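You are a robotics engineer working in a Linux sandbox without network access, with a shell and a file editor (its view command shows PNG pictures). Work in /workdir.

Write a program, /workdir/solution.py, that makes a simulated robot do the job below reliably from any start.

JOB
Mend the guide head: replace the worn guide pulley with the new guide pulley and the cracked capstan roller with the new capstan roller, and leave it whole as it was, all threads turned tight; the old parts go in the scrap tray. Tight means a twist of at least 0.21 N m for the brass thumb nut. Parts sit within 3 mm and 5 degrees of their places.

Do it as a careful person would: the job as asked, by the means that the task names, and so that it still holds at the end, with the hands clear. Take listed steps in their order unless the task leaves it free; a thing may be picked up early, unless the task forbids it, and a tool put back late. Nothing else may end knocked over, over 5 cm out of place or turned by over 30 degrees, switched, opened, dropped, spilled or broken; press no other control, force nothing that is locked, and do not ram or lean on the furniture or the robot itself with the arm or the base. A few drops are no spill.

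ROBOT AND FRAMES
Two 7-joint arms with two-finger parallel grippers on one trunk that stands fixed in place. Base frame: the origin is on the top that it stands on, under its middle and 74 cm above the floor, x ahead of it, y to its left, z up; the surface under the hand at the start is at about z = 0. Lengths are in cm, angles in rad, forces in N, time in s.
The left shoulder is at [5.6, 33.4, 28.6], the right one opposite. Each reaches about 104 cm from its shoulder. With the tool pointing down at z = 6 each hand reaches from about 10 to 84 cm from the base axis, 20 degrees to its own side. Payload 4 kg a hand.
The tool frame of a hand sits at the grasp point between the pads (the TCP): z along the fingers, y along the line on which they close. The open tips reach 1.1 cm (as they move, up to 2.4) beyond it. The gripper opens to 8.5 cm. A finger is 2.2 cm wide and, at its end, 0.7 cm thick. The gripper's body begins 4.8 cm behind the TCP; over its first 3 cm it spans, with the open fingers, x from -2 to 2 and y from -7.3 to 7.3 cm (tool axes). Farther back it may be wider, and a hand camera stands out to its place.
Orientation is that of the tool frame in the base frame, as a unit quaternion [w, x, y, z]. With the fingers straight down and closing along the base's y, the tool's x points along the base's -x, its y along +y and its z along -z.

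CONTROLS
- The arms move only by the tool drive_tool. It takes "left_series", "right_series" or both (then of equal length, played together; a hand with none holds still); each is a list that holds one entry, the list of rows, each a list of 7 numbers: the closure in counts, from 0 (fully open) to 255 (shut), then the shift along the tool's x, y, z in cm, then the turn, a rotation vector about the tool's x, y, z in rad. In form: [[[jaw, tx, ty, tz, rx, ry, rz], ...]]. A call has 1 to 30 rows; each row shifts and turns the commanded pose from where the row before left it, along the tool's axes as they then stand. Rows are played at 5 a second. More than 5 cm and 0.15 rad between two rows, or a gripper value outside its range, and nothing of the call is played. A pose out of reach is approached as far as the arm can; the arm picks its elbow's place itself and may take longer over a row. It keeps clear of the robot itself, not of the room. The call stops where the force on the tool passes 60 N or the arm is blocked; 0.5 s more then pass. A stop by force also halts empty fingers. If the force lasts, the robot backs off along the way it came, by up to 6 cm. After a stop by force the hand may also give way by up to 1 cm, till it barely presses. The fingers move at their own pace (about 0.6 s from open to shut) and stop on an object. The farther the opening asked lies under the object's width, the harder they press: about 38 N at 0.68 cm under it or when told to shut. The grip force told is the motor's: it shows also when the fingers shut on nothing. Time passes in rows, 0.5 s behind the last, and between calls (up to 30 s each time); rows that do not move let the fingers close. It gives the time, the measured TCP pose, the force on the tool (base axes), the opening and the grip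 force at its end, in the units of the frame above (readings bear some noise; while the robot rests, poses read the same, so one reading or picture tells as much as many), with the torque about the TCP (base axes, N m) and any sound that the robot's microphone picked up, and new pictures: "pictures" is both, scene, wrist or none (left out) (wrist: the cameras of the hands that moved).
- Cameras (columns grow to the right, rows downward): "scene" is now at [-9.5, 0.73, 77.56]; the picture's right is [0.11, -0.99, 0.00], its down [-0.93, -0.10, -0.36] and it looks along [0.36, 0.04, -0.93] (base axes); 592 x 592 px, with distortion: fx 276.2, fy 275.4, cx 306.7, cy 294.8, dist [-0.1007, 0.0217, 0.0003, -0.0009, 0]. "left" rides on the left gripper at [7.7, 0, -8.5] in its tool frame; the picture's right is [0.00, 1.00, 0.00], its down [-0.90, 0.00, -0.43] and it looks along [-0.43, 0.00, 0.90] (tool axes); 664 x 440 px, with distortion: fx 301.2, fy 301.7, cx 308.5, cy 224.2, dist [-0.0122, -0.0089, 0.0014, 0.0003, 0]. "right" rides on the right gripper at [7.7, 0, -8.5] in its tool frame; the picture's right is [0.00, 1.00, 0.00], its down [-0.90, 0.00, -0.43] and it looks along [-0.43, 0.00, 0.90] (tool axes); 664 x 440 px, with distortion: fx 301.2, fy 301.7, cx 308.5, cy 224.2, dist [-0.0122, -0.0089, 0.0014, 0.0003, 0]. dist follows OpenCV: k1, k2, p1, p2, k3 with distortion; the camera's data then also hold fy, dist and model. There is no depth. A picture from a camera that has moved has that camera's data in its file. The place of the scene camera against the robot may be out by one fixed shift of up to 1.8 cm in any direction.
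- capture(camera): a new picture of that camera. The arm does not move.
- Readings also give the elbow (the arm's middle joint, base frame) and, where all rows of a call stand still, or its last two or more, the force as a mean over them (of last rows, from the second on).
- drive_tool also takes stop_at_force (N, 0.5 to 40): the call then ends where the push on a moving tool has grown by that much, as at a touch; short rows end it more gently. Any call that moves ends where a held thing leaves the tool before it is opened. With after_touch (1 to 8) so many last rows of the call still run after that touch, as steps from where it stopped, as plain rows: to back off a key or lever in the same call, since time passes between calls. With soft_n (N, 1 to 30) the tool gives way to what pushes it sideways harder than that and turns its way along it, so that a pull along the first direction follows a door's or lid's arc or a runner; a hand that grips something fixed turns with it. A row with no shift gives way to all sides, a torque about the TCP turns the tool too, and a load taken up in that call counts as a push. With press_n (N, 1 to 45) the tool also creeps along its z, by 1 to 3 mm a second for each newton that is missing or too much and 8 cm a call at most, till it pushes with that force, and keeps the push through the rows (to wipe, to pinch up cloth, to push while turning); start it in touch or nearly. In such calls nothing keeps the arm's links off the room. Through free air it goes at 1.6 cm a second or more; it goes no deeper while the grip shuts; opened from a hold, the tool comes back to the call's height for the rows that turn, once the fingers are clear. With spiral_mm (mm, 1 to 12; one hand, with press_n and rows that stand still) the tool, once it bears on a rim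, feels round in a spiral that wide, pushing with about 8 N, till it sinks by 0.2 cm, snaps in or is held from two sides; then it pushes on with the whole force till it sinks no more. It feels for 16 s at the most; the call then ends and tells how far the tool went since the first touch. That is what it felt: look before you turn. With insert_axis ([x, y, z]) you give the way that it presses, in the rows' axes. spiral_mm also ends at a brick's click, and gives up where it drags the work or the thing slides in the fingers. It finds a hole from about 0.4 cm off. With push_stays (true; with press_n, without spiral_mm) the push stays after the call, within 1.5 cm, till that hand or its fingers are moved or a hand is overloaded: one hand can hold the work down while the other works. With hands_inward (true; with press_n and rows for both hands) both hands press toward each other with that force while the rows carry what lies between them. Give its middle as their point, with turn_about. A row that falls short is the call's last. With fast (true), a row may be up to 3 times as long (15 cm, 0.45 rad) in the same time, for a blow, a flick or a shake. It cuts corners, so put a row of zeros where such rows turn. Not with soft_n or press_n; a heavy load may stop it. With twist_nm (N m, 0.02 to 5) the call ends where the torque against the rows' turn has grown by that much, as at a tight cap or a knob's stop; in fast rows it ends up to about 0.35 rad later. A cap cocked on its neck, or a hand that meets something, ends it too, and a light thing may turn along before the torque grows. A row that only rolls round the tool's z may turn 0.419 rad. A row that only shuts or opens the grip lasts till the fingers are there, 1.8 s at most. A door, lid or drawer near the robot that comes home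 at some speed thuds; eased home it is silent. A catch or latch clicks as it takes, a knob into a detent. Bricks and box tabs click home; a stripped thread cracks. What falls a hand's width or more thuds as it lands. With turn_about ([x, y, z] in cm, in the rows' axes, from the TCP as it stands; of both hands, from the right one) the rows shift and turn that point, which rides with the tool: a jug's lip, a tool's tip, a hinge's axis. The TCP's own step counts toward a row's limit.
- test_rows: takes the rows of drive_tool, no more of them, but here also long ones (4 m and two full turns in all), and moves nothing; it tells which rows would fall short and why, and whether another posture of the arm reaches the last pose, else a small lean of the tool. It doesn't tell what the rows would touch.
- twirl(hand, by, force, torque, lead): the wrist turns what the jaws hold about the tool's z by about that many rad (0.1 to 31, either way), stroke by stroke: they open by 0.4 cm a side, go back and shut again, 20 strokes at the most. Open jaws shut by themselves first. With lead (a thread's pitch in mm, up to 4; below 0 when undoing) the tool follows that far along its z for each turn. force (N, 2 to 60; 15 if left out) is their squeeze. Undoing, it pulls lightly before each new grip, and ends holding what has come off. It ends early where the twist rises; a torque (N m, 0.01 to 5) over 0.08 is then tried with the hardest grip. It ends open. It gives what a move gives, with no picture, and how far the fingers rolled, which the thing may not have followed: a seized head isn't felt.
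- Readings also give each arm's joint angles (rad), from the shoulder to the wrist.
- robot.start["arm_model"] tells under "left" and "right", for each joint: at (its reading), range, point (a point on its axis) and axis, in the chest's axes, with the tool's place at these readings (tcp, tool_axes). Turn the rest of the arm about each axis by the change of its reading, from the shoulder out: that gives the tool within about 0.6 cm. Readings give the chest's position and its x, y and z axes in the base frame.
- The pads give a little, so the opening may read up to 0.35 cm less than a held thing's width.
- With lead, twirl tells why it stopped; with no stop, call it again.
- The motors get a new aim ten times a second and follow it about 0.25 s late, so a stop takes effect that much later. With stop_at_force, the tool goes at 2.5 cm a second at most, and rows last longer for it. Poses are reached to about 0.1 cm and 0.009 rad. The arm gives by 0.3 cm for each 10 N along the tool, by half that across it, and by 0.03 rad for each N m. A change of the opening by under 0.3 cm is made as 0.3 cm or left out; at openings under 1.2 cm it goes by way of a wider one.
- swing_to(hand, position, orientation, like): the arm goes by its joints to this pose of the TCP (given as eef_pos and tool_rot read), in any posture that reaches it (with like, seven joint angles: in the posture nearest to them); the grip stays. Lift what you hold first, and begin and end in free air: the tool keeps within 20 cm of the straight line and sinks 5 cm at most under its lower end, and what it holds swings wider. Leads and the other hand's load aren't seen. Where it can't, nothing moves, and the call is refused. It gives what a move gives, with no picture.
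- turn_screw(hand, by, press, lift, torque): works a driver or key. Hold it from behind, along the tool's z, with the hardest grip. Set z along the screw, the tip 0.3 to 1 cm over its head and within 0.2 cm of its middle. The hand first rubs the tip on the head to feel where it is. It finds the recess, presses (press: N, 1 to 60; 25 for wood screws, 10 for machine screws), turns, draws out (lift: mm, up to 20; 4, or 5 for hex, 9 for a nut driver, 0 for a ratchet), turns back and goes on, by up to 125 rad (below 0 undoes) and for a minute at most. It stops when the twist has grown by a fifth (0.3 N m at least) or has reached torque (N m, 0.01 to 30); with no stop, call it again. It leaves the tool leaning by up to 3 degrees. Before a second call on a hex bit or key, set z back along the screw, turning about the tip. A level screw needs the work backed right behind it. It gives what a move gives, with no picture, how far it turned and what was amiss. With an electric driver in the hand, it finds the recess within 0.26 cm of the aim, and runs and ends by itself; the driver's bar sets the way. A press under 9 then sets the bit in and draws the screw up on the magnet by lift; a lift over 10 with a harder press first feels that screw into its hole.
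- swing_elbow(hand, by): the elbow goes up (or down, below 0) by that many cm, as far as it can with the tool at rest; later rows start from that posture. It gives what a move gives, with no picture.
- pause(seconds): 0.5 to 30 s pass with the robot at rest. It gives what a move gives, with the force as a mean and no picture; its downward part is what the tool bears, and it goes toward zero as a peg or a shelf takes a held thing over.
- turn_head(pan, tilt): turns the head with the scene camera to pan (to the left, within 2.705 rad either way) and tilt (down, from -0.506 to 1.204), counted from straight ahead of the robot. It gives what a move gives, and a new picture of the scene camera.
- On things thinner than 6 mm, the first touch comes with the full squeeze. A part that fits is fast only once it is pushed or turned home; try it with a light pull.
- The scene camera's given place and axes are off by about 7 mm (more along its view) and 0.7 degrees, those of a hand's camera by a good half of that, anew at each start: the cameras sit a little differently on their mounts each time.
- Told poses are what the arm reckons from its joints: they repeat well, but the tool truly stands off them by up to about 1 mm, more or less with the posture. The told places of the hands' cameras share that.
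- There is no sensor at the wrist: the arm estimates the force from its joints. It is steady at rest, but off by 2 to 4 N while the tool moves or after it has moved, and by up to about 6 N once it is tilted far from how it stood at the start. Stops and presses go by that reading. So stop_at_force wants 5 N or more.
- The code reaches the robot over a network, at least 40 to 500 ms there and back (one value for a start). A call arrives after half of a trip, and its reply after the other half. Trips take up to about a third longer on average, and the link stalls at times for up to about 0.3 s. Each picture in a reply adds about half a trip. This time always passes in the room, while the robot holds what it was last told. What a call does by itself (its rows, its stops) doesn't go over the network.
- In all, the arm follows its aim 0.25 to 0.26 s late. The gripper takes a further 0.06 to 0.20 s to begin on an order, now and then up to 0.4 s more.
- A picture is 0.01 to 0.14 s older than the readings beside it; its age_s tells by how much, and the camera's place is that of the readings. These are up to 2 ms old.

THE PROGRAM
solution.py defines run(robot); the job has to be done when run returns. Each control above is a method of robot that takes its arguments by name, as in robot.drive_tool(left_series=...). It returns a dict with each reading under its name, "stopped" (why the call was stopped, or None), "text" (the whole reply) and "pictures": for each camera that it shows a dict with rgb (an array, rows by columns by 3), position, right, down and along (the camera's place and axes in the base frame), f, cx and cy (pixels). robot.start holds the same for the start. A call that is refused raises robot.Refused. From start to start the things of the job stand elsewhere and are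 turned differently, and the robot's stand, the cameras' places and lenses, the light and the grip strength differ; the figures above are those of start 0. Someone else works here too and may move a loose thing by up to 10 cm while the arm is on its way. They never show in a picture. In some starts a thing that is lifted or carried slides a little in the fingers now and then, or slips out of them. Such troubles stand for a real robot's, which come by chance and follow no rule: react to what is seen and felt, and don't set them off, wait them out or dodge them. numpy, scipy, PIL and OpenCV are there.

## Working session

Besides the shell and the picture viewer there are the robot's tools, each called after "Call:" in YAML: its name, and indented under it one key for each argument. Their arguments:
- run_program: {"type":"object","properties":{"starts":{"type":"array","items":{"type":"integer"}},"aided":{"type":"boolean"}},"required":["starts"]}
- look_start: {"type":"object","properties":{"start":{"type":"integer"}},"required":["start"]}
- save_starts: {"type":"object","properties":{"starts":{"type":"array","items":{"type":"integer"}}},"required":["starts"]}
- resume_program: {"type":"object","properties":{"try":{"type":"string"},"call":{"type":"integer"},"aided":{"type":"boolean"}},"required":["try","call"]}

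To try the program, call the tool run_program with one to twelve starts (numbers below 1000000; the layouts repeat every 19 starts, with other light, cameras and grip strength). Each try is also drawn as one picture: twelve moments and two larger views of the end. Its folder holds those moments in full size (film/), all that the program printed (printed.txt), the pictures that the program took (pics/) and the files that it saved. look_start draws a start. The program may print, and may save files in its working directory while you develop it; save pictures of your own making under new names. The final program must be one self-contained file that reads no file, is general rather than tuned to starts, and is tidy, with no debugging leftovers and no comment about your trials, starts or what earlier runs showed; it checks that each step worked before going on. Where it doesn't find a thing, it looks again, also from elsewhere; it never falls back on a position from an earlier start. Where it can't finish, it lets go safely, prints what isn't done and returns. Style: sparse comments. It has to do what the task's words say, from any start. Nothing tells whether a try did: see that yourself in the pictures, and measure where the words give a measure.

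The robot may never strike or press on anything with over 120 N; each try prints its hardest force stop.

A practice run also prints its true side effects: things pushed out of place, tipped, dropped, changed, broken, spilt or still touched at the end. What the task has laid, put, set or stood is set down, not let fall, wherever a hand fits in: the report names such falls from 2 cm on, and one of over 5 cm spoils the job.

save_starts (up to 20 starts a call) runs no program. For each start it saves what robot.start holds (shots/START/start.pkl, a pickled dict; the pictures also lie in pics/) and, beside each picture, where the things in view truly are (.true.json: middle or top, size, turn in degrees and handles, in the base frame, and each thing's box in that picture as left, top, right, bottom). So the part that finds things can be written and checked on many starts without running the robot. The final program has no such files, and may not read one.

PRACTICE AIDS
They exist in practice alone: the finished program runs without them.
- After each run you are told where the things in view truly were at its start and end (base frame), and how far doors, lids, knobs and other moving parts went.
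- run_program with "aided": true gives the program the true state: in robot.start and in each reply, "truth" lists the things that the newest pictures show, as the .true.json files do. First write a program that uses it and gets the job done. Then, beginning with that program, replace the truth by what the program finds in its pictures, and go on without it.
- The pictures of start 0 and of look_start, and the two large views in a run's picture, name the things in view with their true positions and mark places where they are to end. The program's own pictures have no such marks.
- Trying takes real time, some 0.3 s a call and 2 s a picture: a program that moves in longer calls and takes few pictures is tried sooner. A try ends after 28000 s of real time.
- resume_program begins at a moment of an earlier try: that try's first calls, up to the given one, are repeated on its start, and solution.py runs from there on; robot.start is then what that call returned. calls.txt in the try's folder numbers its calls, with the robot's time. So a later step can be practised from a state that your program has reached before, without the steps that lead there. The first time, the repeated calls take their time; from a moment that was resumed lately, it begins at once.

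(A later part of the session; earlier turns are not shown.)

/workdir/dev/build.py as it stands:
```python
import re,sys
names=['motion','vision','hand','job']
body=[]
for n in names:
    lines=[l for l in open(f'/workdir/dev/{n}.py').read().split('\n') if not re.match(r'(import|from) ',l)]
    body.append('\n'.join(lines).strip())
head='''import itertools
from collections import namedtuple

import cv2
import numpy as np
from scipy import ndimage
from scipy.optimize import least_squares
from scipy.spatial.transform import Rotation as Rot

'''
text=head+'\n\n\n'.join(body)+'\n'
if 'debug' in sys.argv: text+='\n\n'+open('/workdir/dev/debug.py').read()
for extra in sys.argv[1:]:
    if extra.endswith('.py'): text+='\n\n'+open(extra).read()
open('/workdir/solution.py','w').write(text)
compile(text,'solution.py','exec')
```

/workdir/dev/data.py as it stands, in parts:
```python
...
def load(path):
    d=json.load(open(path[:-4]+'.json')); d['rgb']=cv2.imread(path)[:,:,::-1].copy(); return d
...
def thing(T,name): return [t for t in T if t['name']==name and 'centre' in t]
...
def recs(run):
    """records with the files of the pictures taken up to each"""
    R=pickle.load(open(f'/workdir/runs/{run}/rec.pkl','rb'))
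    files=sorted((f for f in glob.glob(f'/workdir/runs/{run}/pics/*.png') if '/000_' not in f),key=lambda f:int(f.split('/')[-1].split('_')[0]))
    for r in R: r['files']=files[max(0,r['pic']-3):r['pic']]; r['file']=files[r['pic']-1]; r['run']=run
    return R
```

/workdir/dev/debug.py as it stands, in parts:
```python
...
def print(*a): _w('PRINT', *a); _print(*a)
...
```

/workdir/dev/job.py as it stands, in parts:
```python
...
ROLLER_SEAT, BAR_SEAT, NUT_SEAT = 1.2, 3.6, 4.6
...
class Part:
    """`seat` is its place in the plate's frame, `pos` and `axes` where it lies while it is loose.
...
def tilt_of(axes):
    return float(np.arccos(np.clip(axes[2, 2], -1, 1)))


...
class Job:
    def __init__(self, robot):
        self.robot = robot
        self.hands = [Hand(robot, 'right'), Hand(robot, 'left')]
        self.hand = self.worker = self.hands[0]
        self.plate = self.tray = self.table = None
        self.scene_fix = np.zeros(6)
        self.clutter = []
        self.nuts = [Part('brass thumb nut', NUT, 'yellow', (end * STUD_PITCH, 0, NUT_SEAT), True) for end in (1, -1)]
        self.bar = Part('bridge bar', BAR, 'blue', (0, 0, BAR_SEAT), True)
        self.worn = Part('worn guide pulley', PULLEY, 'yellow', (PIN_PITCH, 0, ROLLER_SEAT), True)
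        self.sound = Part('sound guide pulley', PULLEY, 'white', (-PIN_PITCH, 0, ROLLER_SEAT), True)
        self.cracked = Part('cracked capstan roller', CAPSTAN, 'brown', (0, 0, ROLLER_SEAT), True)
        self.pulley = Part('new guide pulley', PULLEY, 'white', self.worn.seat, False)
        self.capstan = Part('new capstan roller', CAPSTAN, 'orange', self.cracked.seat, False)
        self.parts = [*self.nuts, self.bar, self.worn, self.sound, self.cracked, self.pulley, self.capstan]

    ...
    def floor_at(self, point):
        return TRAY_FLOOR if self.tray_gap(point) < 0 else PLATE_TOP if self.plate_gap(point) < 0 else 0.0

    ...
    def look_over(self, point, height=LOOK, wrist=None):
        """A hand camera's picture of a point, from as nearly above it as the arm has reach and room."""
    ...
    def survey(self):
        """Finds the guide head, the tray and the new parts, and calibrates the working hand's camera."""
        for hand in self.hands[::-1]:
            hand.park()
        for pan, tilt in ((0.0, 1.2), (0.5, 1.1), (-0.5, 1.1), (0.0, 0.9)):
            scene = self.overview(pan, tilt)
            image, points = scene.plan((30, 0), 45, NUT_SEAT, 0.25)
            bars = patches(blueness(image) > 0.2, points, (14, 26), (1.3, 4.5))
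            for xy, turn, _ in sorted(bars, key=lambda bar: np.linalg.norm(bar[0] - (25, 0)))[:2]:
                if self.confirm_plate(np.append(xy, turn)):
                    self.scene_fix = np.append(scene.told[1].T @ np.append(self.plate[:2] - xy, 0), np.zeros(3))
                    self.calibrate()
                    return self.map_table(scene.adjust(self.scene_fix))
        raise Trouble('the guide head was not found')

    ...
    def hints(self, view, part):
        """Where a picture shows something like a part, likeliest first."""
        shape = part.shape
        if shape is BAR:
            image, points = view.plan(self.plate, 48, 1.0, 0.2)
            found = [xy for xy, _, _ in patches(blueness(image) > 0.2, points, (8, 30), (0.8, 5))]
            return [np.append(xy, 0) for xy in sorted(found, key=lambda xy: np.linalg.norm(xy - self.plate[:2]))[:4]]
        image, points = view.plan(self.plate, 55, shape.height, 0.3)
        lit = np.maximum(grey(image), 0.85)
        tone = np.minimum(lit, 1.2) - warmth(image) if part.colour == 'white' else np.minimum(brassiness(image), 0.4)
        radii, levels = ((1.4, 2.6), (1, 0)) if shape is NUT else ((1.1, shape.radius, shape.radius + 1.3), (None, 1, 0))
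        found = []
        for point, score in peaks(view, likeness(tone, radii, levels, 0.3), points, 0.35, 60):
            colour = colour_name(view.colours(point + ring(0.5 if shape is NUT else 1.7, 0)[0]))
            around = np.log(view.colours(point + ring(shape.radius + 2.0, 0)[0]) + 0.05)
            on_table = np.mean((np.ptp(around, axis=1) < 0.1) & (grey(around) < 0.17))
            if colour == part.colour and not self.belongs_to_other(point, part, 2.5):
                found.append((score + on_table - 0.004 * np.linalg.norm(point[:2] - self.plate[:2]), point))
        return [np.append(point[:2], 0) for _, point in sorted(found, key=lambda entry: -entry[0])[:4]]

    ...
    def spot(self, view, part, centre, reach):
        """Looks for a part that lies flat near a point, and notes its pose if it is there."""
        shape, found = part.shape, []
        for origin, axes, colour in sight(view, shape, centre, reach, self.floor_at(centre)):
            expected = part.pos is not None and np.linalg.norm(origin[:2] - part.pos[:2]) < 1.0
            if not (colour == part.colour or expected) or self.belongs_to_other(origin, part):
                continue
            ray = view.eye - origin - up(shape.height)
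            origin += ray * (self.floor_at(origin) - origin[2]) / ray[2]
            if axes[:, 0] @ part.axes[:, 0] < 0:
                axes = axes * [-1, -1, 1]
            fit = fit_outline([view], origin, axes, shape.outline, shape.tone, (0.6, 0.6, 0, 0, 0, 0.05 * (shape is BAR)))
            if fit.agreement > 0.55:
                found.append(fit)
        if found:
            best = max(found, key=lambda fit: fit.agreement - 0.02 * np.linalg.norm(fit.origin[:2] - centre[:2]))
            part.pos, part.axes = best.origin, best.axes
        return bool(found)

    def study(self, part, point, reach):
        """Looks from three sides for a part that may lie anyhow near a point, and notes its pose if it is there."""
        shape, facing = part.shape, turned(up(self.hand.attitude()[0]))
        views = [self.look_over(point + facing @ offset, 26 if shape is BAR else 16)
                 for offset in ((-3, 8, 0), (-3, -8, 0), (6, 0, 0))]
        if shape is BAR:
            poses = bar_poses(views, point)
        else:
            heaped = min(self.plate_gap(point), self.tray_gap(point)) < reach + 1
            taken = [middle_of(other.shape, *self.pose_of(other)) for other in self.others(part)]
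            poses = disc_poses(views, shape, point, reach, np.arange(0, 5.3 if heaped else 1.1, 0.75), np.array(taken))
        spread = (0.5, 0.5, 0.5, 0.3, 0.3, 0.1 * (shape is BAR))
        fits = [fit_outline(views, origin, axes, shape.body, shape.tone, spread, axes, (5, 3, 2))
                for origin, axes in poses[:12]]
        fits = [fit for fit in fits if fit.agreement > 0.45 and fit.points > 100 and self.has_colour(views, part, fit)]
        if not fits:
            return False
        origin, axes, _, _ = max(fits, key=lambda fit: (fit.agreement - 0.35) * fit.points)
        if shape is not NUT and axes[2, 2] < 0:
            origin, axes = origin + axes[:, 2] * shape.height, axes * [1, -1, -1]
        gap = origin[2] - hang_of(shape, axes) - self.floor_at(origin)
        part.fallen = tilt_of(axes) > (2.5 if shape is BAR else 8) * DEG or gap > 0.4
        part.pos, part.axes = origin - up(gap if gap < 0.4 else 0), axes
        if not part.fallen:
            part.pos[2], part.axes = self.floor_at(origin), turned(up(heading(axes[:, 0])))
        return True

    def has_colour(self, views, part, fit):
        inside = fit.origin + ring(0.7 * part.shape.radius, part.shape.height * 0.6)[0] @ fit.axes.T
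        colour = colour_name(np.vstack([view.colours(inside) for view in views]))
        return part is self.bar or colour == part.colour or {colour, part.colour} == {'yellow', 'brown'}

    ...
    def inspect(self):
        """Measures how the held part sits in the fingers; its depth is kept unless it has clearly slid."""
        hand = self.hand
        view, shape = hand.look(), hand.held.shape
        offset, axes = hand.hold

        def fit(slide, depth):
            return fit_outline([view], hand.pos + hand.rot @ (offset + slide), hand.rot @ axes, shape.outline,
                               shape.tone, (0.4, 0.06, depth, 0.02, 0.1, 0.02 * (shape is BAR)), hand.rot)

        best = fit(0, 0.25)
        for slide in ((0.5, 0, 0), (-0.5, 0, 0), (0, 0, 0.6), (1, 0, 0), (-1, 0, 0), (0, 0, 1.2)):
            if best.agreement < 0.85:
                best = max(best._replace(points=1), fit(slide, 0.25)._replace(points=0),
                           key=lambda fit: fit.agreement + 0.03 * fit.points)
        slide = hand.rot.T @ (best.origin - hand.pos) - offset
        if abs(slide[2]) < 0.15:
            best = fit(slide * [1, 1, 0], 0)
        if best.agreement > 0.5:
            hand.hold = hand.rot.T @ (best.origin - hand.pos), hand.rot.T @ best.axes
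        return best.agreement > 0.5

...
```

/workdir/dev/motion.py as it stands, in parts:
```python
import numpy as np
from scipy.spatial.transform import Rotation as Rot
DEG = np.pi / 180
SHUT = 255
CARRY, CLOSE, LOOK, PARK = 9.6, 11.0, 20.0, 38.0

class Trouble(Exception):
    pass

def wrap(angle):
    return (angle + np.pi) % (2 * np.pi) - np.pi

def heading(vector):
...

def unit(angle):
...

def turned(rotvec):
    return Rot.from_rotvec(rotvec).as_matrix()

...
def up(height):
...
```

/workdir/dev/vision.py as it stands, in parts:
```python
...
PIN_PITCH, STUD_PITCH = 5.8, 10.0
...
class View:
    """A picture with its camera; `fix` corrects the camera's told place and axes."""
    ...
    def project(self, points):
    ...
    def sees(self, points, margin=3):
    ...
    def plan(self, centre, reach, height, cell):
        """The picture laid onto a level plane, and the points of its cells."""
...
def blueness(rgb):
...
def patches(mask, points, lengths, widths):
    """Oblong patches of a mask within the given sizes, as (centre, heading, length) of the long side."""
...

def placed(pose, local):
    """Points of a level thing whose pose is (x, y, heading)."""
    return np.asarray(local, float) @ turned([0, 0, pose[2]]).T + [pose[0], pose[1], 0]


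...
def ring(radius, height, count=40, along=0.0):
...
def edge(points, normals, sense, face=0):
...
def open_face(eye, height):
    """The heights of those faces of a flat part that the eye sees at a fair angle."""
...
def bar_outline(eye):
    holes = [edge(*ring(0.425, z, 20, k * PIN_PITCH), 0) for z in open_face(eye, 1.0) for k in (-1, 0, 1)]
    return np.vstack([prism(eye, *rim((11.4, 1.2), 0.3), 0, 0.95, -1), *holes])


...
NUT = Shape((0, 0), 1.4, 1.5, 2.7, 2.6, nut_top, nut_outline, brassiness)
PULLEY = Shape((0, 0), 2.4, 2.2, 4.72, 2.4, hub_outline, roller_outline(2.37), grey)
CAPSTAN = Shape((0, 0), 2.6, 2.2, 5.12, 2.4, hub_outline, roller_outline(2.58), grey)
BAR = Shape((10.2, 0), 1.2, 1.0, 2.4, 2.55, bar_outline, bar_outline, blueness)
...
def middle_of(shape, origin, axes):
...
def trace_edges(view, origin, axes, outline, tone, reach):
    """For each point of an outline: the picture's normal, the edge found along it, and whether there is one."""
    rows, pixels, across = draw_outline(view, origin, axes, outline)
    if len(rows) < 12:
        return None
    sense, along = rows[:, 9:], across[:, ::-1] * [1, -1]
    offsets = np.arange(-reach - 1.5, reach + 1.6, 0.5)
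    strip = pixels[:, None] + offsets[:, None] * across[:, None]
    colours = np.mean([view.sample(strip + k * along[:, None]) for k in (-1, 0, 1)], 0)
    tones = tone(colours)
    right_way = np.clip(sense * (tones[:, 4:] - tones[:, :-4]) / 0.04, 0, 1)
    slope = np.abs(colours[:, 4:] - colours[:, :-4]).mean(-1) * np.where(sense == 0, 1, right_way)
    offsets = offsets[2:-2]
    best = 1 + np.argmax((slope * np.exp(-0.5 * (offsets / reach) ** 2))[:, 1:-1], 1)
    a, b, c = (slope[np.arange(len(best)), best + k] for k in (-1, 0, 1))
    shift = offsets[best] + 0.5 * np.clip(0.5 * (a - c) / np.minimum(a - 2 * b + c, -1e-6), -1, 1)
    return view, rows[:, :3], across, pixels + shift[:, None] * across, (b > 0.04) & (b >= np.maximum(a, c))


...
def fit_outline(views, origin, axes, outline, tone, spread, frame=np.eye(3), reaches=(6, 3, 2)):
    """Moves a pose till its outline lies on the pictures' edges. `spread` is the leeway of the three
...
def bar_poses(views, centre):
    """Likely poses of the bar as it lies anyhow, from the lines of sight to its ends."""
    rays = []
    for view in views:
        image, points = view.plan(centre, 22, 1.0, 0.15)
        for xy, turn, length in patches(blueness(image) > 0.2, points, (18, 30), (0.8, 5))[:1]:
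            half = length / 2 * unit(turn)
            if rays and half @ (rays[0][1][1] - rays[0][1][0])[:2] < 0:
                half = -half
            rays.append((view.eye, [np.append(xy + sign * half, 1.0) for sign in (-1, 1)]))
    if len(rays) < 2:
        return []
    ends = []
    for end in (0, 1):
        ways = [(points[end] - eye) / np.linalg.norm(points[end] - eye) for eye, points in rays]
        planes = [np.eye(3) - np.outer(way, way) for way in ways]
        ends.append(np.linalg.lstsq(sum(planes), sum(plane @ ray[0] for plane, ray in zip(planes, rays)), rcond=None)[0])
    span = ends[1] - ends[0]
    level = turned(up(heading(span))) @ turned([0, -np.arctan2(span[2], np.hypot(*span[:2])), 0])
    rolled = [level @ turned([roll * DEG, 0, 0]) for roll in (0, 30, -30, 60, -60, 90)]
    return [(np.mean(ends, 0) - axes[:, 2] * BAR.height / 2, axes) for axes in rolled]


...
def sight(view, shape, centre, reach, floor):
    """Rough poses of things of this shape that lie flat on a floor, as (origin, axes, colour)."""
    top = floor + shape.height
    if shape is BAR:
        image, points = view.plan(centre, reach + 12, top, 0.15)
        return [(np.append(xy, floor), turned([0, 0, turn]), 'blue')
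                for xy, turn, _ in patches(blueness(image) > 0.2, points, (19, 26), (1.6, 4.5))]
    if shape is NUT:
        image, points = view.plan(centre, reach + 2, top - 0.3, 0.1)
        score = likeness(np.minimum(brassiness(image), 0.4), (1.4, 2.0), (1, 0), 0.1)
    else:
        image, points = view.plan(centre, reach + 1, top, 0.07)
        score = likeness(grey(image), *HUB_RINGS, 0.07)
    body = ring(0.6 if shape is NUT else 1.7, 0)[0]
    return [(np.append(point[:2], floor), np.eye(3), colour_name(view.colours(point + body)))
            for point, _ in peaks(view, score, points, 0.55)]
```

View /tmp/m.png

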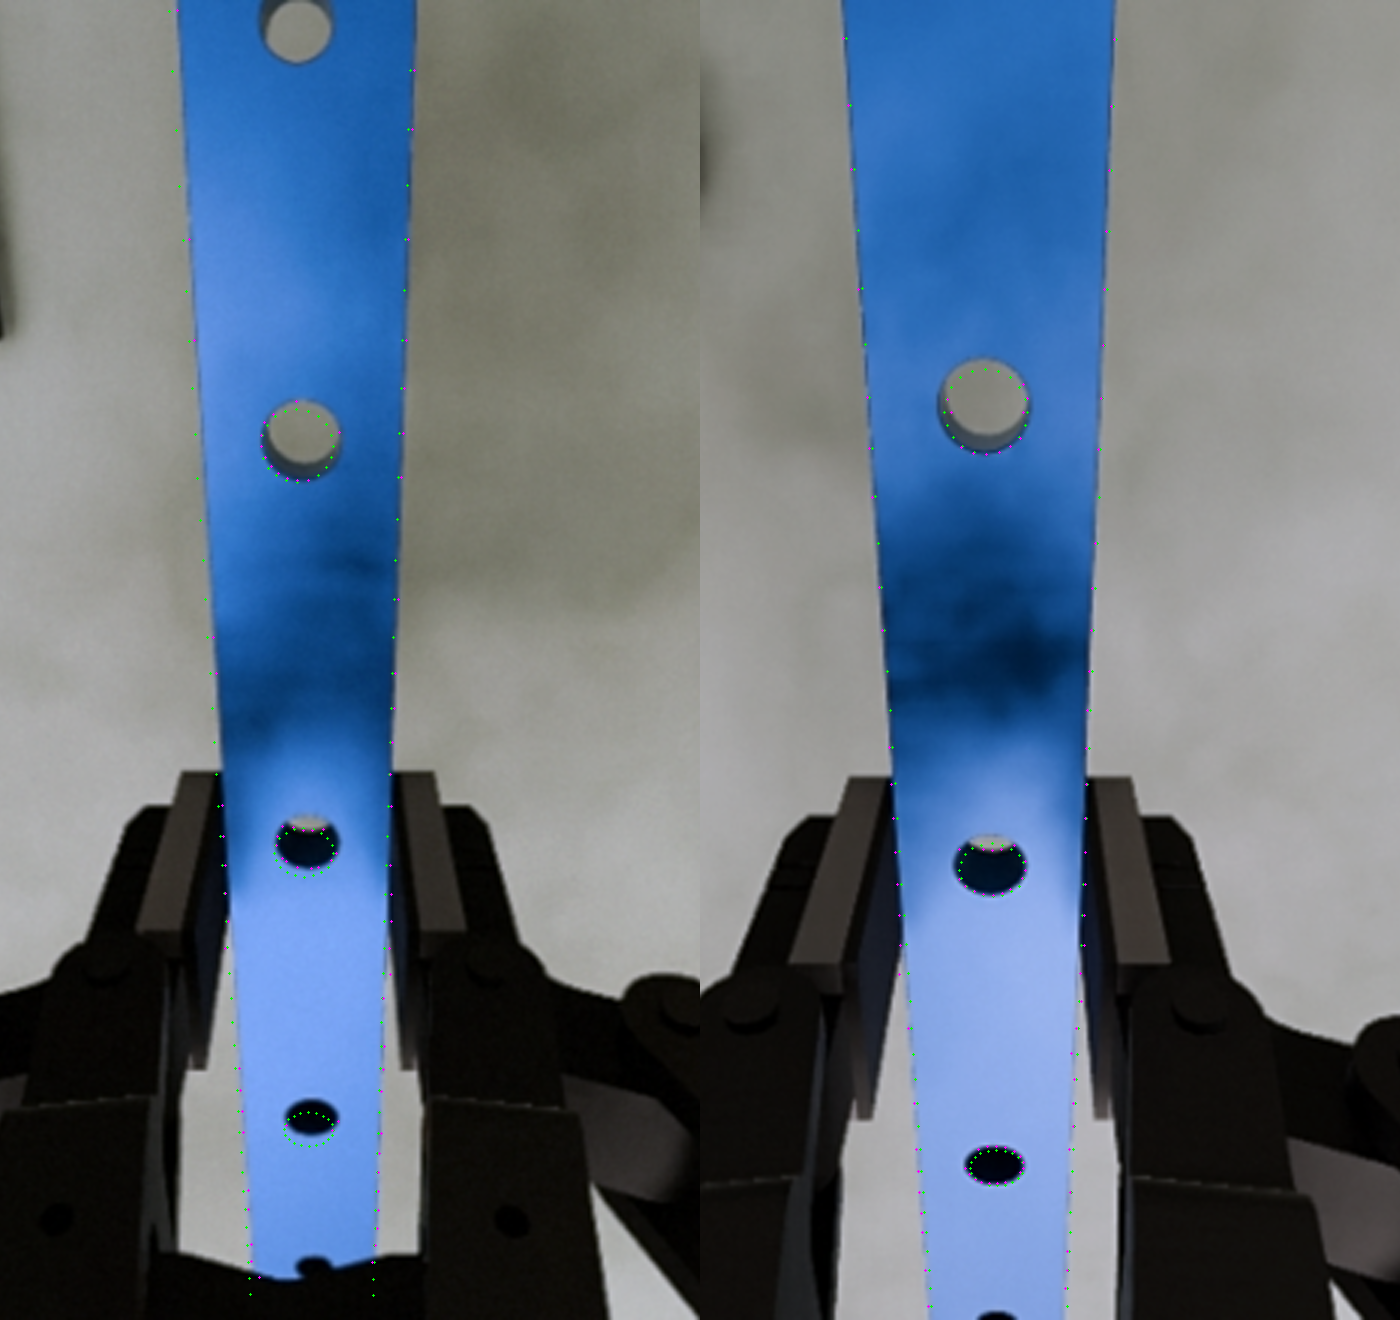

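```bash
cd /workdir; grep -h "inspect" runs/018_start2*/log.txt | cut -c1-200; cat > /tmp/b2.py <<'E'
from data import *
from vision import *
import vision
R=[r for run in ['018_start20','018_start23'] for r in recs(run) if r['name']=='bridge bar' and r['what'] in('spot','inspect')]
print(thing(R[0]['truth'],'bridge bar'))
for r in R:
    v=View(load(r['file']),r['fix']); t=thing(r['truth'],'bridge bar')[0]
    o=np.array(t['centre'])-up(0.5); A=turned(up(t['yaw']*DEG))
    if r['what']=='inspect': o=r['pos']+r['rot']@r['before'][0]; A=r['rot']@r['before'][1]
    out=[]
    # each hole on its own: centre and radius at top level
    for x,rad in ((-10,0.35),(-5.8,0.46),(0,0.46),(5.8,0.46),(10,0.35)):
        c=o+A@[x,0,1.0]
        if not v.sees(c,15): out.append('-'); continue
        ol=lambda eye: edge(*ring(rad,0,30),0)
        f=fit_outline([v],c,A,ol,blueness,(0.3,0.3,0,0,0,0),A,(4,3,2))
        tr=trace_edges(v,f.origin,A,ol,blueness,2)
        _,local,across,edges,strong=tr
        px=v.project(f.origin+local@A.T); d=np.sum((edges-px)*across,1); sc=np.linalg.norm(px-v.project(f.origin),axis=1)/rad
        out.append(f"{(A.T@(f.origin-c))[:2]} r{rad+np.median((d/sc)[strong]):.3f}")
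    print(r['what'],round(r['pos'][2],1),*out)
E
dev/py /tmp/b2.py
```

```text
[58 150s] inspect True [0.06 0.06 2.6 ] was [0.  0.  2.6] tilt [-0.36  0.6 ] q 0.92 w 2.69 err [ 0.08 -0.01  0.04] tilt 0 yaw -14.0
[103 274s] inspect True [0.16 0.04 2.6 ] was [0.  0.  2.6] tilt [-0.13  0.45] q 0.92 w 2.75 err [0.07 0.1  0.05] tilt 0 yaw -6.0
[124 303s] inspect True [0.18 0.1  2.55] was [0.03 0.   2.55] tilt [-1.02 -2.49] q 0.58 w 2.40 err [0.   0.08 0.14] tilt 0 yaw -90.0
[144 332s] inspect True [0.06 0.06 2.44] was [ 0.   -0.    2.44] tilt [-0.21 -0.41] q 0.85 w 4.67 err [ 0.06  0.03 -0.02] tilt 1 yaw -90.0
[168 365s] inspect True [-0.24  0.03  2.58] was [-0.25 -0.    2.58] tilt [12.15 -0.46] q 0.97 w 5.09 err [-0.02  0.   -0.04] tilt 1 yaw -90.0
[194 401s] inspect True [0.33 0.06 2.7 ] was [0.35 0.   2.7 ] tilt [-14.5   -0.08] q 0.97 w 5.20 err [ 0.1   0.04 -0.  ] tilt 0 yaw 154.0
[213 425s] inspect True [0.06 0.03 2.45] was [ 0.02 -0.    2.45] tilt [ 0.32 -0.02] q 0.94 w 5.20 err [-0.   -0.02 -0.04] tilt 0 yaw 153.0
[219 435s] inspect True [0.09 0.06 2.45] was [0.06 0.03 2.45] tilt [ 0.63 -0.07] q 0.80 w 5.20 err [ 0.01 -0.04 -0.03] tilt 0 yaw 154.0
[259 481s] inspect True [0.32 0.02 2.69] was [0.31 0.   2.69] tilt [-14.93   0.05] q 0.96 w 4.77 err [ 0.04  0.04 -0.02] tilt 0 yaw 86.0
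[278 504s] inspect True [0.06 0.07 2.4 ] was [0.06 0.   2.4 ] tilt [ 0.29 -0.13] q 0.91 w 4.72 err [ 0.06 -0.01 -0.03] tilt 1 yaw 87.0
[284 513s] inspect True [0.11 0.06 2.4 ] was [0.06 0.07 2.4 ] tilt [ 0.31 -0.04] q 0.80 w 4.72 err [-0.   -0.01  0.01] tilt 0 yaw 87.0
[59 173s] inspect True [-0.14 -0.05  2.6 ] was [0.  0.  2.6] tilt [0.1  0.22] q 0.88 w 2.75 err [-0.08 -0.05  0.03] tilt 0 yaw -24.0
[104 314s] inspect True [ 0.04 -0.1   2.6 ] was [0.  0.  2.6] tilt [-0.1   0.64] q 0.82 w 2.73 err [-0.05 -0.13 -0.01] tilt 1 yaw 78.0
[125 352s] inspect True [ 0.06 -0.05  2.55] was [-0.04 -0.    2.55] tilt [0.43 1.25] q 0.68 w 2.40 err [0.   0.   0.01] tilt 0 yaw -120.0
[298 643s] inspect True [-0.7  -0.02  3.94] was [-0.25  0.    2.55] tilt [11.22 -0.15] q 0.97 w 4.67 err [-0.02 -0.   -0.05] tilt 1 yaw -90.0
[322 681s] inspect True [-0.39  0.01  2.68] was [-0.43  0.    2.68] tilt [21.36  0.03] q 1.00 w 5.08 err [-0.07 -0.01 -0.01] tilt 0 yaw -90.0
[347 723s] inspect True [-0.06 -0.    2.45] was [-0.01  0.    2.45] tilt [ 0.51 -0.11] q 0.96 w 5.15 err [-0.06 -0.09 -0.02] tilt 0 yaw 33.0
[353 733s] inspect True [-0.05 -0.04  2.45] was [-0.06 -0.    2.45] tilt [ 0.47 -0.19] q 0.85 w 5.15 err [-0.02 -0.06 -0.  ] tilt 1 yaw 33.0
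[373 761s] inspect True [ 0.25 -0.02  2.71] was [ 0.24 -0.    2.71] tilt [-14.49  -0.03] q 0.97 w 4.80 err [-0.   -0.06  0.01] tilt 0 yaw 151.0
[392 789s] inspect True [-0.19 -0.    2.46] was [-0.04 -0.    2.46] tilt [1.08 0.01] q 0.90 w 4.80 err [-0.03 -0.13 -0.05] tilt 0 yaw 151.0
[398 800s] inspect True [-0.12 -0.03  2.46] was [-0.19 -0.    2.46] tilt [0.88 0.02] q 0.82 w 4.80 err [ 0.   -0.14 -0.  ] tilt 1 yaw 151.0
[{'name': 'bridge bar', 'centre': [41.1, -8.3, 7.5], 'size': [22.8, 2.4, 1.0], 'yaw': -90.0, 'tilt': 0, 'foot_top_z': [6.9, 8.0]}]
inspect 9.7 - [-0.052  0.055] r0.463 [-0.185  0.056] r0.456 [-0.293  0.06 ] r0.441 -
spot 17.1 [ 0.056 -0.013] r0.350 [ 0.048 -0.026] r0.452 [ 0.024 -0.04 ] r0.438 [ 0.023 -0.07 ] r0.438 [ 0.012 -0.051] r0.306
spot 19.9 [ 0.074 -0.013] r0.343 [ 0.067 -0.017] r0.443 [ 0.054 -0.027] r0.423 [ 0.062 -0.035] r0.415 [ 0.068 -0.064] r0.302
spot 9.7 [0.049 0.02 ] r0.359 [0.042 0.015] r0.462 [ 0.022 -0.004] r0.452 [ 0.012 -0.027] r0.440 [ 0.024 -0.029] r0.339
spot 4.3 [0.08  0.022] r0.362 [0.055 0.005] r0.467 [ 0.048 -0.016] r0.455 [ 0.047 -0.029] r0.446 [ 0.052 -0.054] r0.337
spot 20.0 [ 0.094 -0.002] r0.341 [ 0.082 -0.015] r0.444 [ 0.099 -0.053] r0.421 [ 0.074 -0.06 ] r0.417 [ 0.085 -0.052] r0.289
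spot 9.4 [0.059 0.019] r0.358 [0.051 0.01 ] r0.461 [ 0.034 -0.009] r0.451 [ 0.047 -0.033] r0.440 [ 0.027 -0.022] r0.334
spot 4.4 [0.051 0.027] r0.366 [0.023 0.017] r0.466 [-0.004 -0.004] r0.455 [-0.033 -0.023] r0.446 [-0.044 -0.037] r0.338
spot 20.0 [0.048 0.001] r0.342 [ 0.036 -0.004] r0.444 [ 0.016 -0.025] r0.424 [ 0.014 -0.035] r0.411 [ 0.033 -0.044] r0.296
spot 9.5 [ 0.088 -0.03 ] r0.358 [ 0.072 -0.043] r0.461 [ 0.052 -0.068] r0.450 [ 0.051 -0.08 ] r0.443 [ 0.042 -0.096] r0.332
spot 4.4 [ 0.074 -0.01 ] r0.367 [ 0.054 -0.022] r0.466 [ 0.036 -0.035] r0.455 [ 0.027 -0.052] r0.450 [ 0.024 -0.064] r0.340
spot 20.0 [0.037 0.017] r0.344 [0.037 0.006] r0.447 [ 0.021 -0.018] r0.436 [ 0.035 -0.03 ] r0.412 [-0.017 -0.027] r0.300
spot 9.6 [0.047 0.047] r0.358 [0.038 0.035] r0.461 [0.028 0.008] r0.451 [ 0.035 -0.012] r0.442 [ 0.028 -0.009] r0.331
spot 4.3 [0.024 0.027] r0.365 [0.019 0.026] r0.467 [0.01  0.009] r0.454 [ 0.001 -0.012] r0.446 [-0.001 -0.022] r0.340
spot 19.9 [ 0.106 -0.032] r0.345 [ 0.092 -0.044] r0.449 [ 0.082 -0.058] r0.422 [ 0.049 -0.073] r0.406 [ 0.063 -0.093] r0.297
spot 9.5 [0.061 0.013] r0.360 [0.05  0.002] r0.461 [ 0.04  -0.017] r0.451 [ 0.05  -0.038] r0.442 [ 0.048 -0.05 ] r0.333
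spot 4.3 [0.062 0.01 ] r0.364 [0.047 0.01 ] r0.466 [ 0.028 -0.007] r0.455 [-0.002 -0.016] r0.446 [ 0.014 -0.031] r0.340
spot 20.0 [0.11 0.01] r0.342 [0.081 0.003] r0.443 [ 0.086 -0.02 ] r0.425 [ 0.086 -0.043] r0.417 [ 0.084 -0.041] r0.297
spot 9.4 [0.035 0.022] r0.358 [0.029 0.014] r0.463 [ 0.026 -0.004] r0.451 [ 0.045 -0.012] r0.444 [ 0.038 -0.018] r0.337
spot 4.4 [0.067 0.02 ] r0.366 [0.042 0.008] r0.466 [ 0.029 -0.013] r0.456 [ 0.012 -0.029] r0.449 [ 0.025 -0.044] r0.341
spot 20.1 [ 0.082 -0.001] r0.342 [ 0.069 -0.005] r0.446 [ 0.044 -0.065] r0.432 [ 0.049 -0.054] r0.415 [ 0.058 -0.045] r0.296
spot 9.4 [ 0.086 -0.018] r0.359 [ 0.071 -0.031] r0.462 [ 0.057 -0.048] r0.449 [ 0.061 -0.066] r0.442 [ 0.051 -0.072] r0.335
spot 4.4 - [ 0.012 -0.019] r0.465 [-0.012 -0.037] r0.455 [-0.02  -0.046] r0.450 [-0.028 -0.062] r0.340
spot 20.0 [ 0.09  -0.058] r0.343 [ 0.077 -0.067] r0.443 [ 0.056 -0.069] r0.430 [ 0.056 -0.106] r0.412 [ 0.055 -0.117] r0.295
spot 9.5 [0.075 0.023] r0.358 [0.073 0.014] r0.461 [ 0.06  -0.011] r0.451 [ 0.06  -0.027] r0.443 [ 0.073 -0.04 ] r0.337
spot 4.4 - [ 0.042 -0.025] r0.466 [ 0.019 -0.041] r0.456 [ 0.005 -0.065] r0.445 [-0.001 -0.073] r0.341
inspect 9.7 - [-0.035 -0.036] r0.474 [-0.073 -0.032] r0.464 [-0.065 -0.041] r0.452 -
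spot 17.0 [ 0.076 -0.044] r0.351 [ 0.062 -0.023] r0.456 [0.044 0.003] r0.447 [0.051 0.027] r0.440 [0.049 0.048] r0.331
spot 20.1 [ 0.071 -0.064] r0.353 [ 0.065 -0.042] r0.453 [ 0.047 -0.02 ] r0.447 [0.045 0.004] r0.423 [0.012 0.034] r0.313
spot 19.9 [ 0.086 -0.032] r0.345 [ 0.068 -0.014] r0.445 [0.047 0.013] r0.449 [0.035 0.036] r0.440 [0.045 0.048] r0.334
spot 9.6 - [ 0.05  -0.033] r0.464 [ 0.038 -0.008] r0.456 [0.044 0.016] r0.450 [0.043 0.036] r0.336
spot 20.0 [ 0.07  -0.072] r0.353 [ 0.069 -0.051] r0.452 [ 0.051 -0.027] r0.443 [0.044 0.02 ] r0.431 [0.031 0.026] r0.310
spot 9.5 [ 0.051 -0.054] r0.365 [ 0.029 -0.029] r0.463 [ 0.009 -0.001] r0.455 [0.006 0.021] r0.449 [0.012 0.041] r0.335
spot 20.0 [ 0.065 -0.036] r0.350 [ 0.061 -0.01 ] r0.449 [0.045 0.017] r0.447 [0.053 0.04 ] r0.424 [0.041 0.07 ] r0.323
spot 9.6 [ 0.045 -0.05 ] r0.368 [ 0.043 -0.033] r0.463 [ 0.03  -0.005] r0.457 [0.035 0.024] r0.450 [0.034 0.041] r0.332
spot 20.0 [ 0.069 -0.044] r0.352 [ 0.064 -0.013] r0.453 [0.05  0.013] r0.445 [0.034 0.04 ] r0.429 [0.027 0.077] r0.312
spot 9.5 [ 0.073 -0.044] r0.369 [ 0.063 -0.026] r0.463 [0.041 0.004] r0.454 [0.037 0.027] r0.446 [0.049 0.039] r0.335
spot 19.8 [ 0.064 -0.061] r0.352 [ 0.063 -0.037] r0.452 [ 0.045 -0.016] r0.450 [0.061 0.009] r0.419 [0.047 0.041] r0.329
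spot 9.5 [ 0.068 -0.039] r0.366 [ 0.061 -0.019] r0.464 [0.048 0.007] r0.458 [0.053 0.032] r0.450 [0.056 0.054] r0.336
spot 19.9 [ 0.068 -0.056] r0.352 [ 0.068 -0.036] r0.450 [ 0.055 -0.009] r0.445 [ 0.076 -0.009] r0.422 [0.058 0.042] r0.328
spot 9.5 [ 0.055 -0.046] r0.367 [ 0.048 -0.024] r0.465 [0.038 0.005] r0.457 [0.05  0.033] r0.450 [0.059 0.053] r0.339
spot 20.0 [ 0.053 -0.045] r0.352 [ 0.044 -0.021] r0.451 [0.033 0.004] r0.444 [0.032 0.018] r0.417 [0.026 0.051] r0.322
spot 9.5 [ 0.057 -0.059] r0.367 [ 0.052 -0.033] r0.465 [ 0.045 -0.006] r0.455 [0.057 0.021] r0.449 [0.074 0.044] r0.338
spot 20.0 [ 0.076 -0.064] r0.354 [ 0.066 -0.04 ] r0.452 [ 0.064 -0.009] r0.447 [0.055 0.012] r0.421 [0.045 0.041] r0.331
spot 9.5 [ 0.066 -0.035] r0.363 [ 0.06  -0.022] r0.463 [0.042 0.007] r0.457 [0.043 0.03 ] r0.446 [0.047 0.052] r0.335
```

```bash
cd /workdir/dev; python3 - <<'E'
import re
def sub(f,a,b):
    s=open(f).read(); assert s.count(a)==1,(f,a,s.count(a)); open(f,'w').write(s.replace(a,b))
sub('vision.py','''    holes = [edge(*ring(0.425, z, 20, k * PIN_PITCH), 0) for z in open_face(eye, 1.0) for k in (-1, 0, 1)]
''','''    holes = [edge(*ring(radius, z, 24, along), 0) for z in open_face(eye, 1.0)
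             for pitch, radius in ((0, 0.455), (PIN_PITCH, 0.455), (STUD_PITCH, 0.35)) for along in {pitch, -pitch}]
''')
sub('vision.py','''    best = 1 + np.argmax((slope * np.exp(-0.5 * (offsets / reach) ** 2))[:, 1:-1], 1)
''','''    crest = (slope[:, 1:-1] >= np.maximum(slope[:, :-2], slope[:, 2:])) & (slope[:, 1:-1] > 0.04)
    best = 1 + np.argmax(crest * (slope * np.exp(-0.5 * (offsets / reach) ** 2))[:, 1:-1], 1)
''')
sub('vision.py','(b > 0.04) & (b >= np.maximum(a, c))','crest.any(1)')
sub('vision.py','''def placed(pose, local):''','''def blue_strips(view, centre, reach, height, lengths):
    """Patches that may be the bar; glare can leave it only faintly blue."""
    image, points = view.plan(centre, reach, height, 0.2)
    tone = blueness(image) * view.sees(points, 0)
    found = []
    for level in (0.1, 0.2, 0.35):
        found += [patch for patch in patches(tone > level, points, lengths, (0.8, 4.8))
                  if all(np.linalg.norm(patch[0] - other[0]) > 0.5 for other in found)]
    return found


def placed(pose, local):''')
sub('vision.py','''        image, points = view.plan(centre, 22, 1.0, 0.15)
        for xy, turn, length in patches(blueness(image) > 0.2, points, (18, 30), (0.8, 5))[:1]:
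            half = length / 2 * unit(turn)
            if rays and half @ (rays[0][1][1] - rays[0][1][0])[:2] < 0:
                half = -half
            rays.append((view.eye, [np.append(xy + sign * half, 1.0) for sign in (-1, 1)]))
''','''        for xy, turn, length in blue_strips(view, centre, 24, 1.0, (20, 28)):
            half = length / 2 * unit(turn)
            if rays and half @ (rays[0][1][1] - rays[0][1][0])[:2] < 0:
                half = -half
            ends = np.array([np.append(xy + sign * half, 1.0) for sign in (-1, 1)])
            if view.sees(ends, 5).all():
                rays.append((view.eye, ends))
                break
''')
sub('vision.py','''        image, points = view.plan(centre, reach + 12, top, 0.15)
        return [(np.append(xy, floor), turned([0, 0, turn]), 'blue')
                for xy, turn, _ in patches(blueness(image) > 0.2, points, (19, 26), (1.6, 4.5))]
''','''        return [(np.append(xy, floor), turned(up(turn)), 'blue')
                for xy, turn, _ in blue_strips(view, centre, reach + 12, top, (20, 26))]
''')
sub('job.py','''            image, points = scene.plan((30, 0), 45, NUT_SEAT, 0.25)
            bars = patches(blueness(image) > 0.2, points, (14, 26), (1.3, 4.5))
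''','''            bars = blue_strips(scene, (30, 0), 45, NUT_SEAT, (14, 26))
''')
sub('job.py','''            image, points = view.plan(self.plate, 48, 1.0, 0.2)
            found = [xy for xy, _, _ in patches(blueness(image) > 0.2, points, (8, 30), (0.8, 5))]
            return [np.append(xy, 0) for xy in sorted(found, key=lambda xy: np.linalg.norm(xy - self.plate[:2]))[:4]]
''','''            strips = blue_strips(view, self.plate, 48, 1.0, (8, 28))
            strips.sort(key=lambda strip: abs(strip[2] - 23) + 0.3 * np.linalg.norm(strip[0] - self.plate[:2]))
            return [np.append(strip[0], 0) for strip in strips[:4]]
''')
sub('job.py','''        shape, found = part.shape, []
        for origin, axes, colour in sight(view, shape, centre, reach, self.floor_at(centre)):
''','''        shape, found = part.shape, []
        last = [] if part.pos is None else [(part.pos.copy(), part.axes, part.colour)]
        for origin, axes, colour in sight(view, shape, centre, reach, self.floor_at(centre)) + last:
''')
sub('job.py','''        views = [self.look_over(point + facing @ offset, 26 if shape is BAR else 16)
                 for offset in ((-3, 8, 0), (-3, -8, 0), (6, 0, 0))]
''','''        views = [self.look_over(point + facing @ offset, 30 if shape is BAR else 16)
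                 for offset in ((-3, 8, 0), (-3, -8, 0), (0 if shape is BAR else 6, 0, 0))]
''')
sub('job.py','''        if abs(slide[2]) < 0.15:
''','''        if abs(slide[2]) < 0.15 and shape is not BAR:
''')
E
cat > /tmp/b3.py <<'E'
from data import *
from job import *
class H: pass
def mk(r):
    j=Job.__new__(Job); j.plate=r['plate']; j.tray=r['tray']; j.parts=[]; j.hand=H(); j.hand.held=None
    return j
for run in ['018_start20','018_start23']:
  k=0
  for r in recs(run):
    v=View(load(r['file']),r['fix'])
    if r['what']=='inspect':
        j=mk(r); h=j.hand; h.pos,h.rot,h.hold=r['pos'],r['rot'],r['before']; h.look=lambda:v
        sh=NUT if 'nut' in r['name'] else BAR if 'bar' in r['name'] else PULLEY if 'pulley' in r['name'] else CAPSTAN
        h.held=Part(r['name'],sh,'',(0,0,0),False)
        ok=j.inspect(); f=fit_outline([v],h.pos+h.rot@h.hold[0],h.rot@h.hold[1],sh.outline,sh.tone,(0.01,0,0,0,0,0))
        print('inspect',r['name'],ok,h.hold[0],'old',r['hold'][0],'tilt',h.hold[1][:2,2]/DEG,'q %.2f'%f.agreement, 'yaw',heading(h.hold[1][:,0])/DEG if sh is BAR else '')
    if r['name']!='bridge bar': continue
    t=thing(r['truth'],'bridge bar')[0]
    if r['what']=='spot' and k<7:
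        k+=1
        j=mk(r); p=Part('bar',BAR,'blue',(0,0,0),False); p.pos=np.array(r['centre']); p.axes=r['axes']
        n=len(sight(v,BAR,r['centre'],3,0))
        ok=j.spot(v,p,r['centre'],r['reach']); f=fit_outline([v],p.pos,p.axes,BAR.outline,BAR.tone,(0.01,0,0,0,0,0))
        q=[round(fit_outline([v],p.pos+d*p.axes[:,0],p.axes,BAR.outline,BAR.tone,(0.6,0.6,0,0,0,0.05)).agreement,2) for d in (2,4.2,5.8)]
        print('spot',round(r['pos'][2]),n,ok,p.pos[:2]-t['centre'][:2],'q %.2f'%f.agreement,q)
    if r['what']=='study' and np.linalg.norm(r['centre'][:2]-t['centre'][:2])<8:
        V=[View(load(f),r['fix']) for f in r['files']]
        P=bar_poses(V,r['centre']); F=[fit_outline(V,o,a,BAR.body,BAR.tone,(0.5,0.5,0.5,0.3,0.3,0.1),a,(5,3,2)) for o,a in P]
        print('study',[(middle_of(BAR,f.origin,f.axes)-t['centre'],round(tilt_of(f.axes)/DEG),round(f.agreement,2),f.points) for f in F if f.agreement>0.4])
for s in range(20):
    st=pickle.load(open(f'/workdir/shots/{s}/start.pkl','rb')); v=View(st['pictures']['scene'],np.zeros(6))
    print(s,[(np.round(xy),round(l)) for xy,_,l in sorted(blue_strips(v,(30,0),45,4.6,(14,26)),key=lambda b:np.linalg.norm(b[0]-(25,0)))])
E
cd ..; dev/py /tmp/b3.py
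```

```text
inspect brass thumb nut True [0.057 0.054 2.6  ] old [0.059 0.056 2.6  ] tilt [-0.299  0.647] q 1.00 yaw 
inspect brass thumb nut True [0.161 0.038 2.6  ] old [0.163 0.041 2.6  ] tilt [-0.072  0.517] q 1.00 yaw 
inspect bridge bar True [0.045 0.035 2.771] old [0.18  0.098 2.55 ] tilt [0.116 0.758] q 0.86 yaw -179.97754209212545
spot 17 1 True [-0.037 -0.05 ] q 1.00 [0.41, 0.42, 0.55]
inspect worn guide pulley True [0.062 0.062 2.44 ] old [0.065 0.059 2.44 ] tilt [-0.132 -0.465] q 1.00 yaw 
inspect cracked capstan roller True [-0.232  0.027  2.584] old [-0.239  0.027  2.584] tilt [11.997 -0.453] q 1.00 yaw 
inspect new capstan roller True [0.325 0.06  2.701] old [0.326 0.06  2.701] tilt [-14.459  -0.088] q 1.00 yaw 
inspect new capstan roller True [0.061 0.034 2.45 ] old [0.063 0.035 2.45 ] tilt [ 0.367 -0.02 ] q 1.00 yaw 
inspect new capstan roller True [0.091 0.057 2.45 ] old [0.09  0.057 2.45 ] tilt [ 0.612 -0.062] q 0.86 yaw 
inspect new guide pulley True [0.323 0.02  2.693] old [0.322 0.021 2.693] tilt [-14.924   0.064] q 1.00 yaw 
inspect new guide pulley True [0.063 0.066 2.4  ] old [0.062 0.067 2.4  ] tilt [ 0.239 -0.108] q 1.00 yaw 
inspect new guide pulley True [0.106 0.065 2.4  ] old [0.109 0.062 2.4  ] tilt [ 0.349 -0.121] q 0.85 yaw 
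spot 20 1 True [-0.029 -0.073] q 1.00 [0.43, 0.44, 0.56]
spot 10 1 True [-0.005 -0.041] q 1.00 [0.41, 0.43, 0.54]
spot 4 1 True [-0.016 -0.054] q 0.99 [0.42, 0.48, 0.66]
spot 20 1 True [-0.038 -0.093] q 1.00 [0.43, 0.44, 0.56]
spot 9 1 True [-0.008 -0.049] q 1.00 [0.4, 0.41, 0.55]
spot 4 1 True [-0.004 -0.013] q 0.96 [0.42, 0.45, 0.66]
inspect brass thumb nut True [-0.147 -0.048  2.6  ] old [-0.145 -0.046  2.6  ] tilt [0.158 0.352] q 1.00 yaw 
inspect brass thumb nut True [ 0.039 -0.093  2.6  ] old [ 0.04  -0.097  2.6  ] tilt [-0.064  0.541] q 0.88 yaw 
inspect bridge bar True [ 0.025 -0.04   2.547] old [ 0.056 -0.052  2.55 ] tilt [0.14  0.379] q 0.88 yaw -179.91478984490436
spot 17 1 True [-0.03  -0.055] q 1.00 [0.41, 0.43, 0.55]
study [(array([ 0.028, -0.101, -0.055]), 9, 0.93, 613), (array([ 0.028, -0.101, -0.055]), 9, 0.93, 613), (array([ 0.027, -0.1  , -0.055]), 9, 0.92, 613), (array([-0.038, -0.002,  0.535]), 32, 0.49, 613), (array([ 0.055, -0.122, -0.266]), 55, 0.5, 614), (array([-0.478,  0.153,  2.357]), 115, 0.42, 612)]
study [(array([ 0.027, -0.099, -0.052]), 10, 0.93, 612), (array([ 0.024, -0.097, -0.051]), 9, 0.94, 612), (array([-0.013, -0.073, -0.04 ]), 2, 0.97, 612), (array([ 0.039, -0.127, -0.055]), 29, 0.52, 611), (array([ 0.031, -0.15 , -0.278]), 55, 0.47, 612)]
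study []
study []
study [(array([-0.052, -0.061, -0.03 ]), 3, 0.96, 654), (array([-0.046, -0.068, -0.042]), 1, 0.96, 654), (array([-0.053, -0.06 , -0.028]), 3, 0.96, 654), (array([-0.056, -0.057, -0.026]), 4, 0.97, 654), (array([-0.04 , -0.046, -0.074]), 41, 0.54, 654), (array([-0.292,  0.027,  1.025]), 113, 0.42, 654)]
study [(array([-0.059, -0.047, -0.002]), 2, 0.94, 646), (array([-0.06 , -0.046, -0.002]), 2, 0.95, 646), (array([-0.059, -0.047, -0.002]), 2, 0.94, 646), (array([-0.052, -0.054,  0.04 ]), 1, 0.7, 646), (array([-0.062, -0.029,  0.009]), 42, 0.49, 646), (array([-0.514,  0.224,  2.129]), 112, 0.43, 635)]
study [(array([-0.029, -0.086, -0.055]), 1, 0.96, 618), (array([-0.031, -0.084, -0.049]), 2, 0.93, 618), (array([-0.002, -0.104, -0.059]), 2, 0.95, 618), (array([-0.035, -0.032,  0.342]), 26, 0.54, 616), (array([ 0.088, -0.199, -0.392]), 59, 0.5, 619), (array([-0.512,  0.135,  2.012]), 112, 0.42, 616)]
study [(array([-0.019, -0.069, -0.01 ]), 1, 1.0, 654), (array([-0.019, -0.069, -0.01 ]), 1, 1.0, 654), (array([-0.007, -0.075, -0.   ]), 3, 1.0, 654), (array([ 0.012, -0.083,  0.047]), 40, 0.51, 654), (array([-0.034, -0.094, -0.241]), 45, 0.46, 654)]
inspect worn guide pulley True [-0.704 -0.017  3.939] old [-0.701 -0.019  3.939] tilt [11.32  -0.187] q 1.00 yaw 
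inspect cracked capstan roller True [-0.387  0.007  2.677] old [-0.387  0.007  2.677] tilt [21.366  0.032] q 1.00 yaw 
inspect new capstan roller True [-0.06  0.    2.45] old [-0.061 -0.001  2.45 ] tilt [ 0.486 -0.126] q 1.00 yaw 
inspect new capstan roller True [-0.055 -0.041  2.45 ] old [-0.055 -0.041  2.45 ] tilt [ 0.462 -0.185] q 0.85 yaw 
inspect new guide pulley True [ 0.251 -0.022  2.71 ] old [ 0.251 -0.022  2.71 ] tilt [-14.508  -0.018] q 1.00 yaw 
inspect new guide pulley True [-0.189 -0.001  2.46 ] old [-0.189 -0.002  2.46 ] tilt [1.076 0.003] q 1.00 yaw 
inspect new guide pulley True [-0.122 -0.029  2.46 ] old [-0.124 -0.028  2.46 ] tilt [0.845 0.046] q 0.85 yaw 
spot 20 1 True [-0.037 -0.052] q 0.90 [0.33, 0.41, 0.49]
study [(array([-0.021, -0.058, -0.015]), 0, 0.99, 651), (array([-0.021, -0.058, -0.014]), 0, 1.0, 651), (array([-0.021, -0.059, -0.016]), 0, 1.0, 651), (array([-0.021, -0.058, -0.015]), 0, 0.99, 651), (array([-0.043, -0.058,  0.01 ]), 42, 0.55, 650), (array([-0.151,  0.015,  0.345]), 122, 0.46, 648)]
study [(array([-0.015, -0.06 , -0.005]), 0, 1.0, 616), (array([-0.015, -0.06 , -0.005]), 0, 1.0, 616), (array([-0.015, -0.06 , -0.004]), 0, 1.0, 616), (array([-0.015, -0.06 , -0.006]), 0, 0.99, 616), (array([ 0.074, -0.107, -0.005]), 20, 0.68, 616), (array([-0.098,  0.383,  0.793]), 123, 0.41, 616)]
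spot 20 1 True [-0.019 -0.056] q 0.93 [0.29, 0.36, 0.5]
spot 10 1 True [-0.033 -0.039] q 1.00 [0.44, 0.53, 0.8]
spot 20 1 True [-0.044 -0.047] q 0.91 [0.32, 0.42, 0.53]
spot 10 1 True [-0.016 -0.021] q 1.00 [0.45, 0.51, 0.79]
spot 20 1 True [-0.008 -0.062] q 0.89 [0.37, 0.39, 0.5]
0 [(array([32.,  5.]), 22)]
1 [(array([30., 10.]), 23), (array([30., 11.]), 21)]
2 [(array([33.,  9.]), 21), (array([33., 10.]), 22), (array([-14.,  36.]), 18), (array([-14.,  36.]), 17)]
3 [(array([31., 16.]), 23), (array([-15.,  37.]), 16)]
4 [(array([25., 15.]), 22), (array([ 38., -41.]), 17)]
5 [(array([30., -6.]), 23), (array([-15.,  28.]), 21)]
6 [(array([26., -9.]), 23)]
7 [(array([28., -2.]), 21), (array([28., -3.]), 23)]
8 [(array([32.,  5.]), 23), (array([32.,  6.]), 21), (array([-15.,  33.]), 21)]
9 [(array([32., 11.]), 23), (array([ 44., -44.]), 15), (array([ 44., -44.]), 17)]
10 [(array([24., 14.]), 22), (array([24., 14.]), 19), (array([ 37., -43.]), 15)]
11 [(array([32.,  6.]), 23), (array([-14.,  34.]), 21)]
12 [(array([32., 15.]), 23)]
13 [(array([24.,  0.]), 23), (array([25.,  1.]), 21)]
14 [(array([24., 17.]), 23), (array([24., 18.]), 21)]
15 [(array([32.,  0.]), 23), (array([31., -1.]), 21), (array([-14.,  30.]), 21)]
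16 [(array([26., 15.]), 23)]
17 [(array([27.,  0.]), 23)]
18 [(array([20., -2.]), 23)]
19 [(array([31.,  2.]), 21), (array([31.,  3.]), 23), (array([-14.,  33.]), 21), (array([-14.,  36.]), 16)]
```

```bash
cd /workdir/dev; python3 - <<'E'
def sub(f,a,b):
    s=open(f).read(); assert s.count(a)==1,(f,a,s.count(a)); open(f,'w').write(s.replace(a,b))
sub('job.py','''        part.fallen = tilt_of(axes) > (2.5 if shape is BAR else 8) * DEG or gap > 0.4
''','''        tilted = (abs(axes[2, 0]) > 0.03 or tilt_of(axes) > 20 * DEG) if shape is BAR else tilt_of(axes) > 8 * DEG
        part.fallen = tilted or gap > 0.4
''')
sub('job.py','''if fit.agreement > 0.45 and fit.points > 100 and self.has_colour(views, part, fit)]''','''if fit.agreement > 0.5 and fit.points > 100 and self.has_colour(views, part, fit)]''')
E
cat > /workdir/dev/sub.py <<'E'
def sub(f,a,b):
    f='/workdir/dev/'+f
    s=open(f).read(); assert s.count(a)==1,(f,a,s.count(a)); open(f,'w').write(s.replace(a,b))
E
cd ..; echo "RESUME=('018_start20', 288)" > /tmp/ex.py; python3 dev/build.py debug /tmp/ex.py; python3 dev/lint.py; sed -n 286,292p runs/018_start20/calls.txt | cut -c1-150
```

```text
undefined {}
unknown attrs set()
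unused ['_PK']
long [231, 410, 892, 918, 973, 1318, 1345, 1371, 1372, 1510, 1514, 1521, 1522, 1525, 1533, 1534, 1540, 1541, 1552, 1556, 1558, 1559, 1563, 1565, 1567, 1569, 1573]
286 515.4 s drive_tool
287 516.6 s drive_tool
288 516.7 s capture
289 518.3 s drive_tool
290 518.4 s capture
291 520.5 s drive_tool
292 520.6 s capture
```

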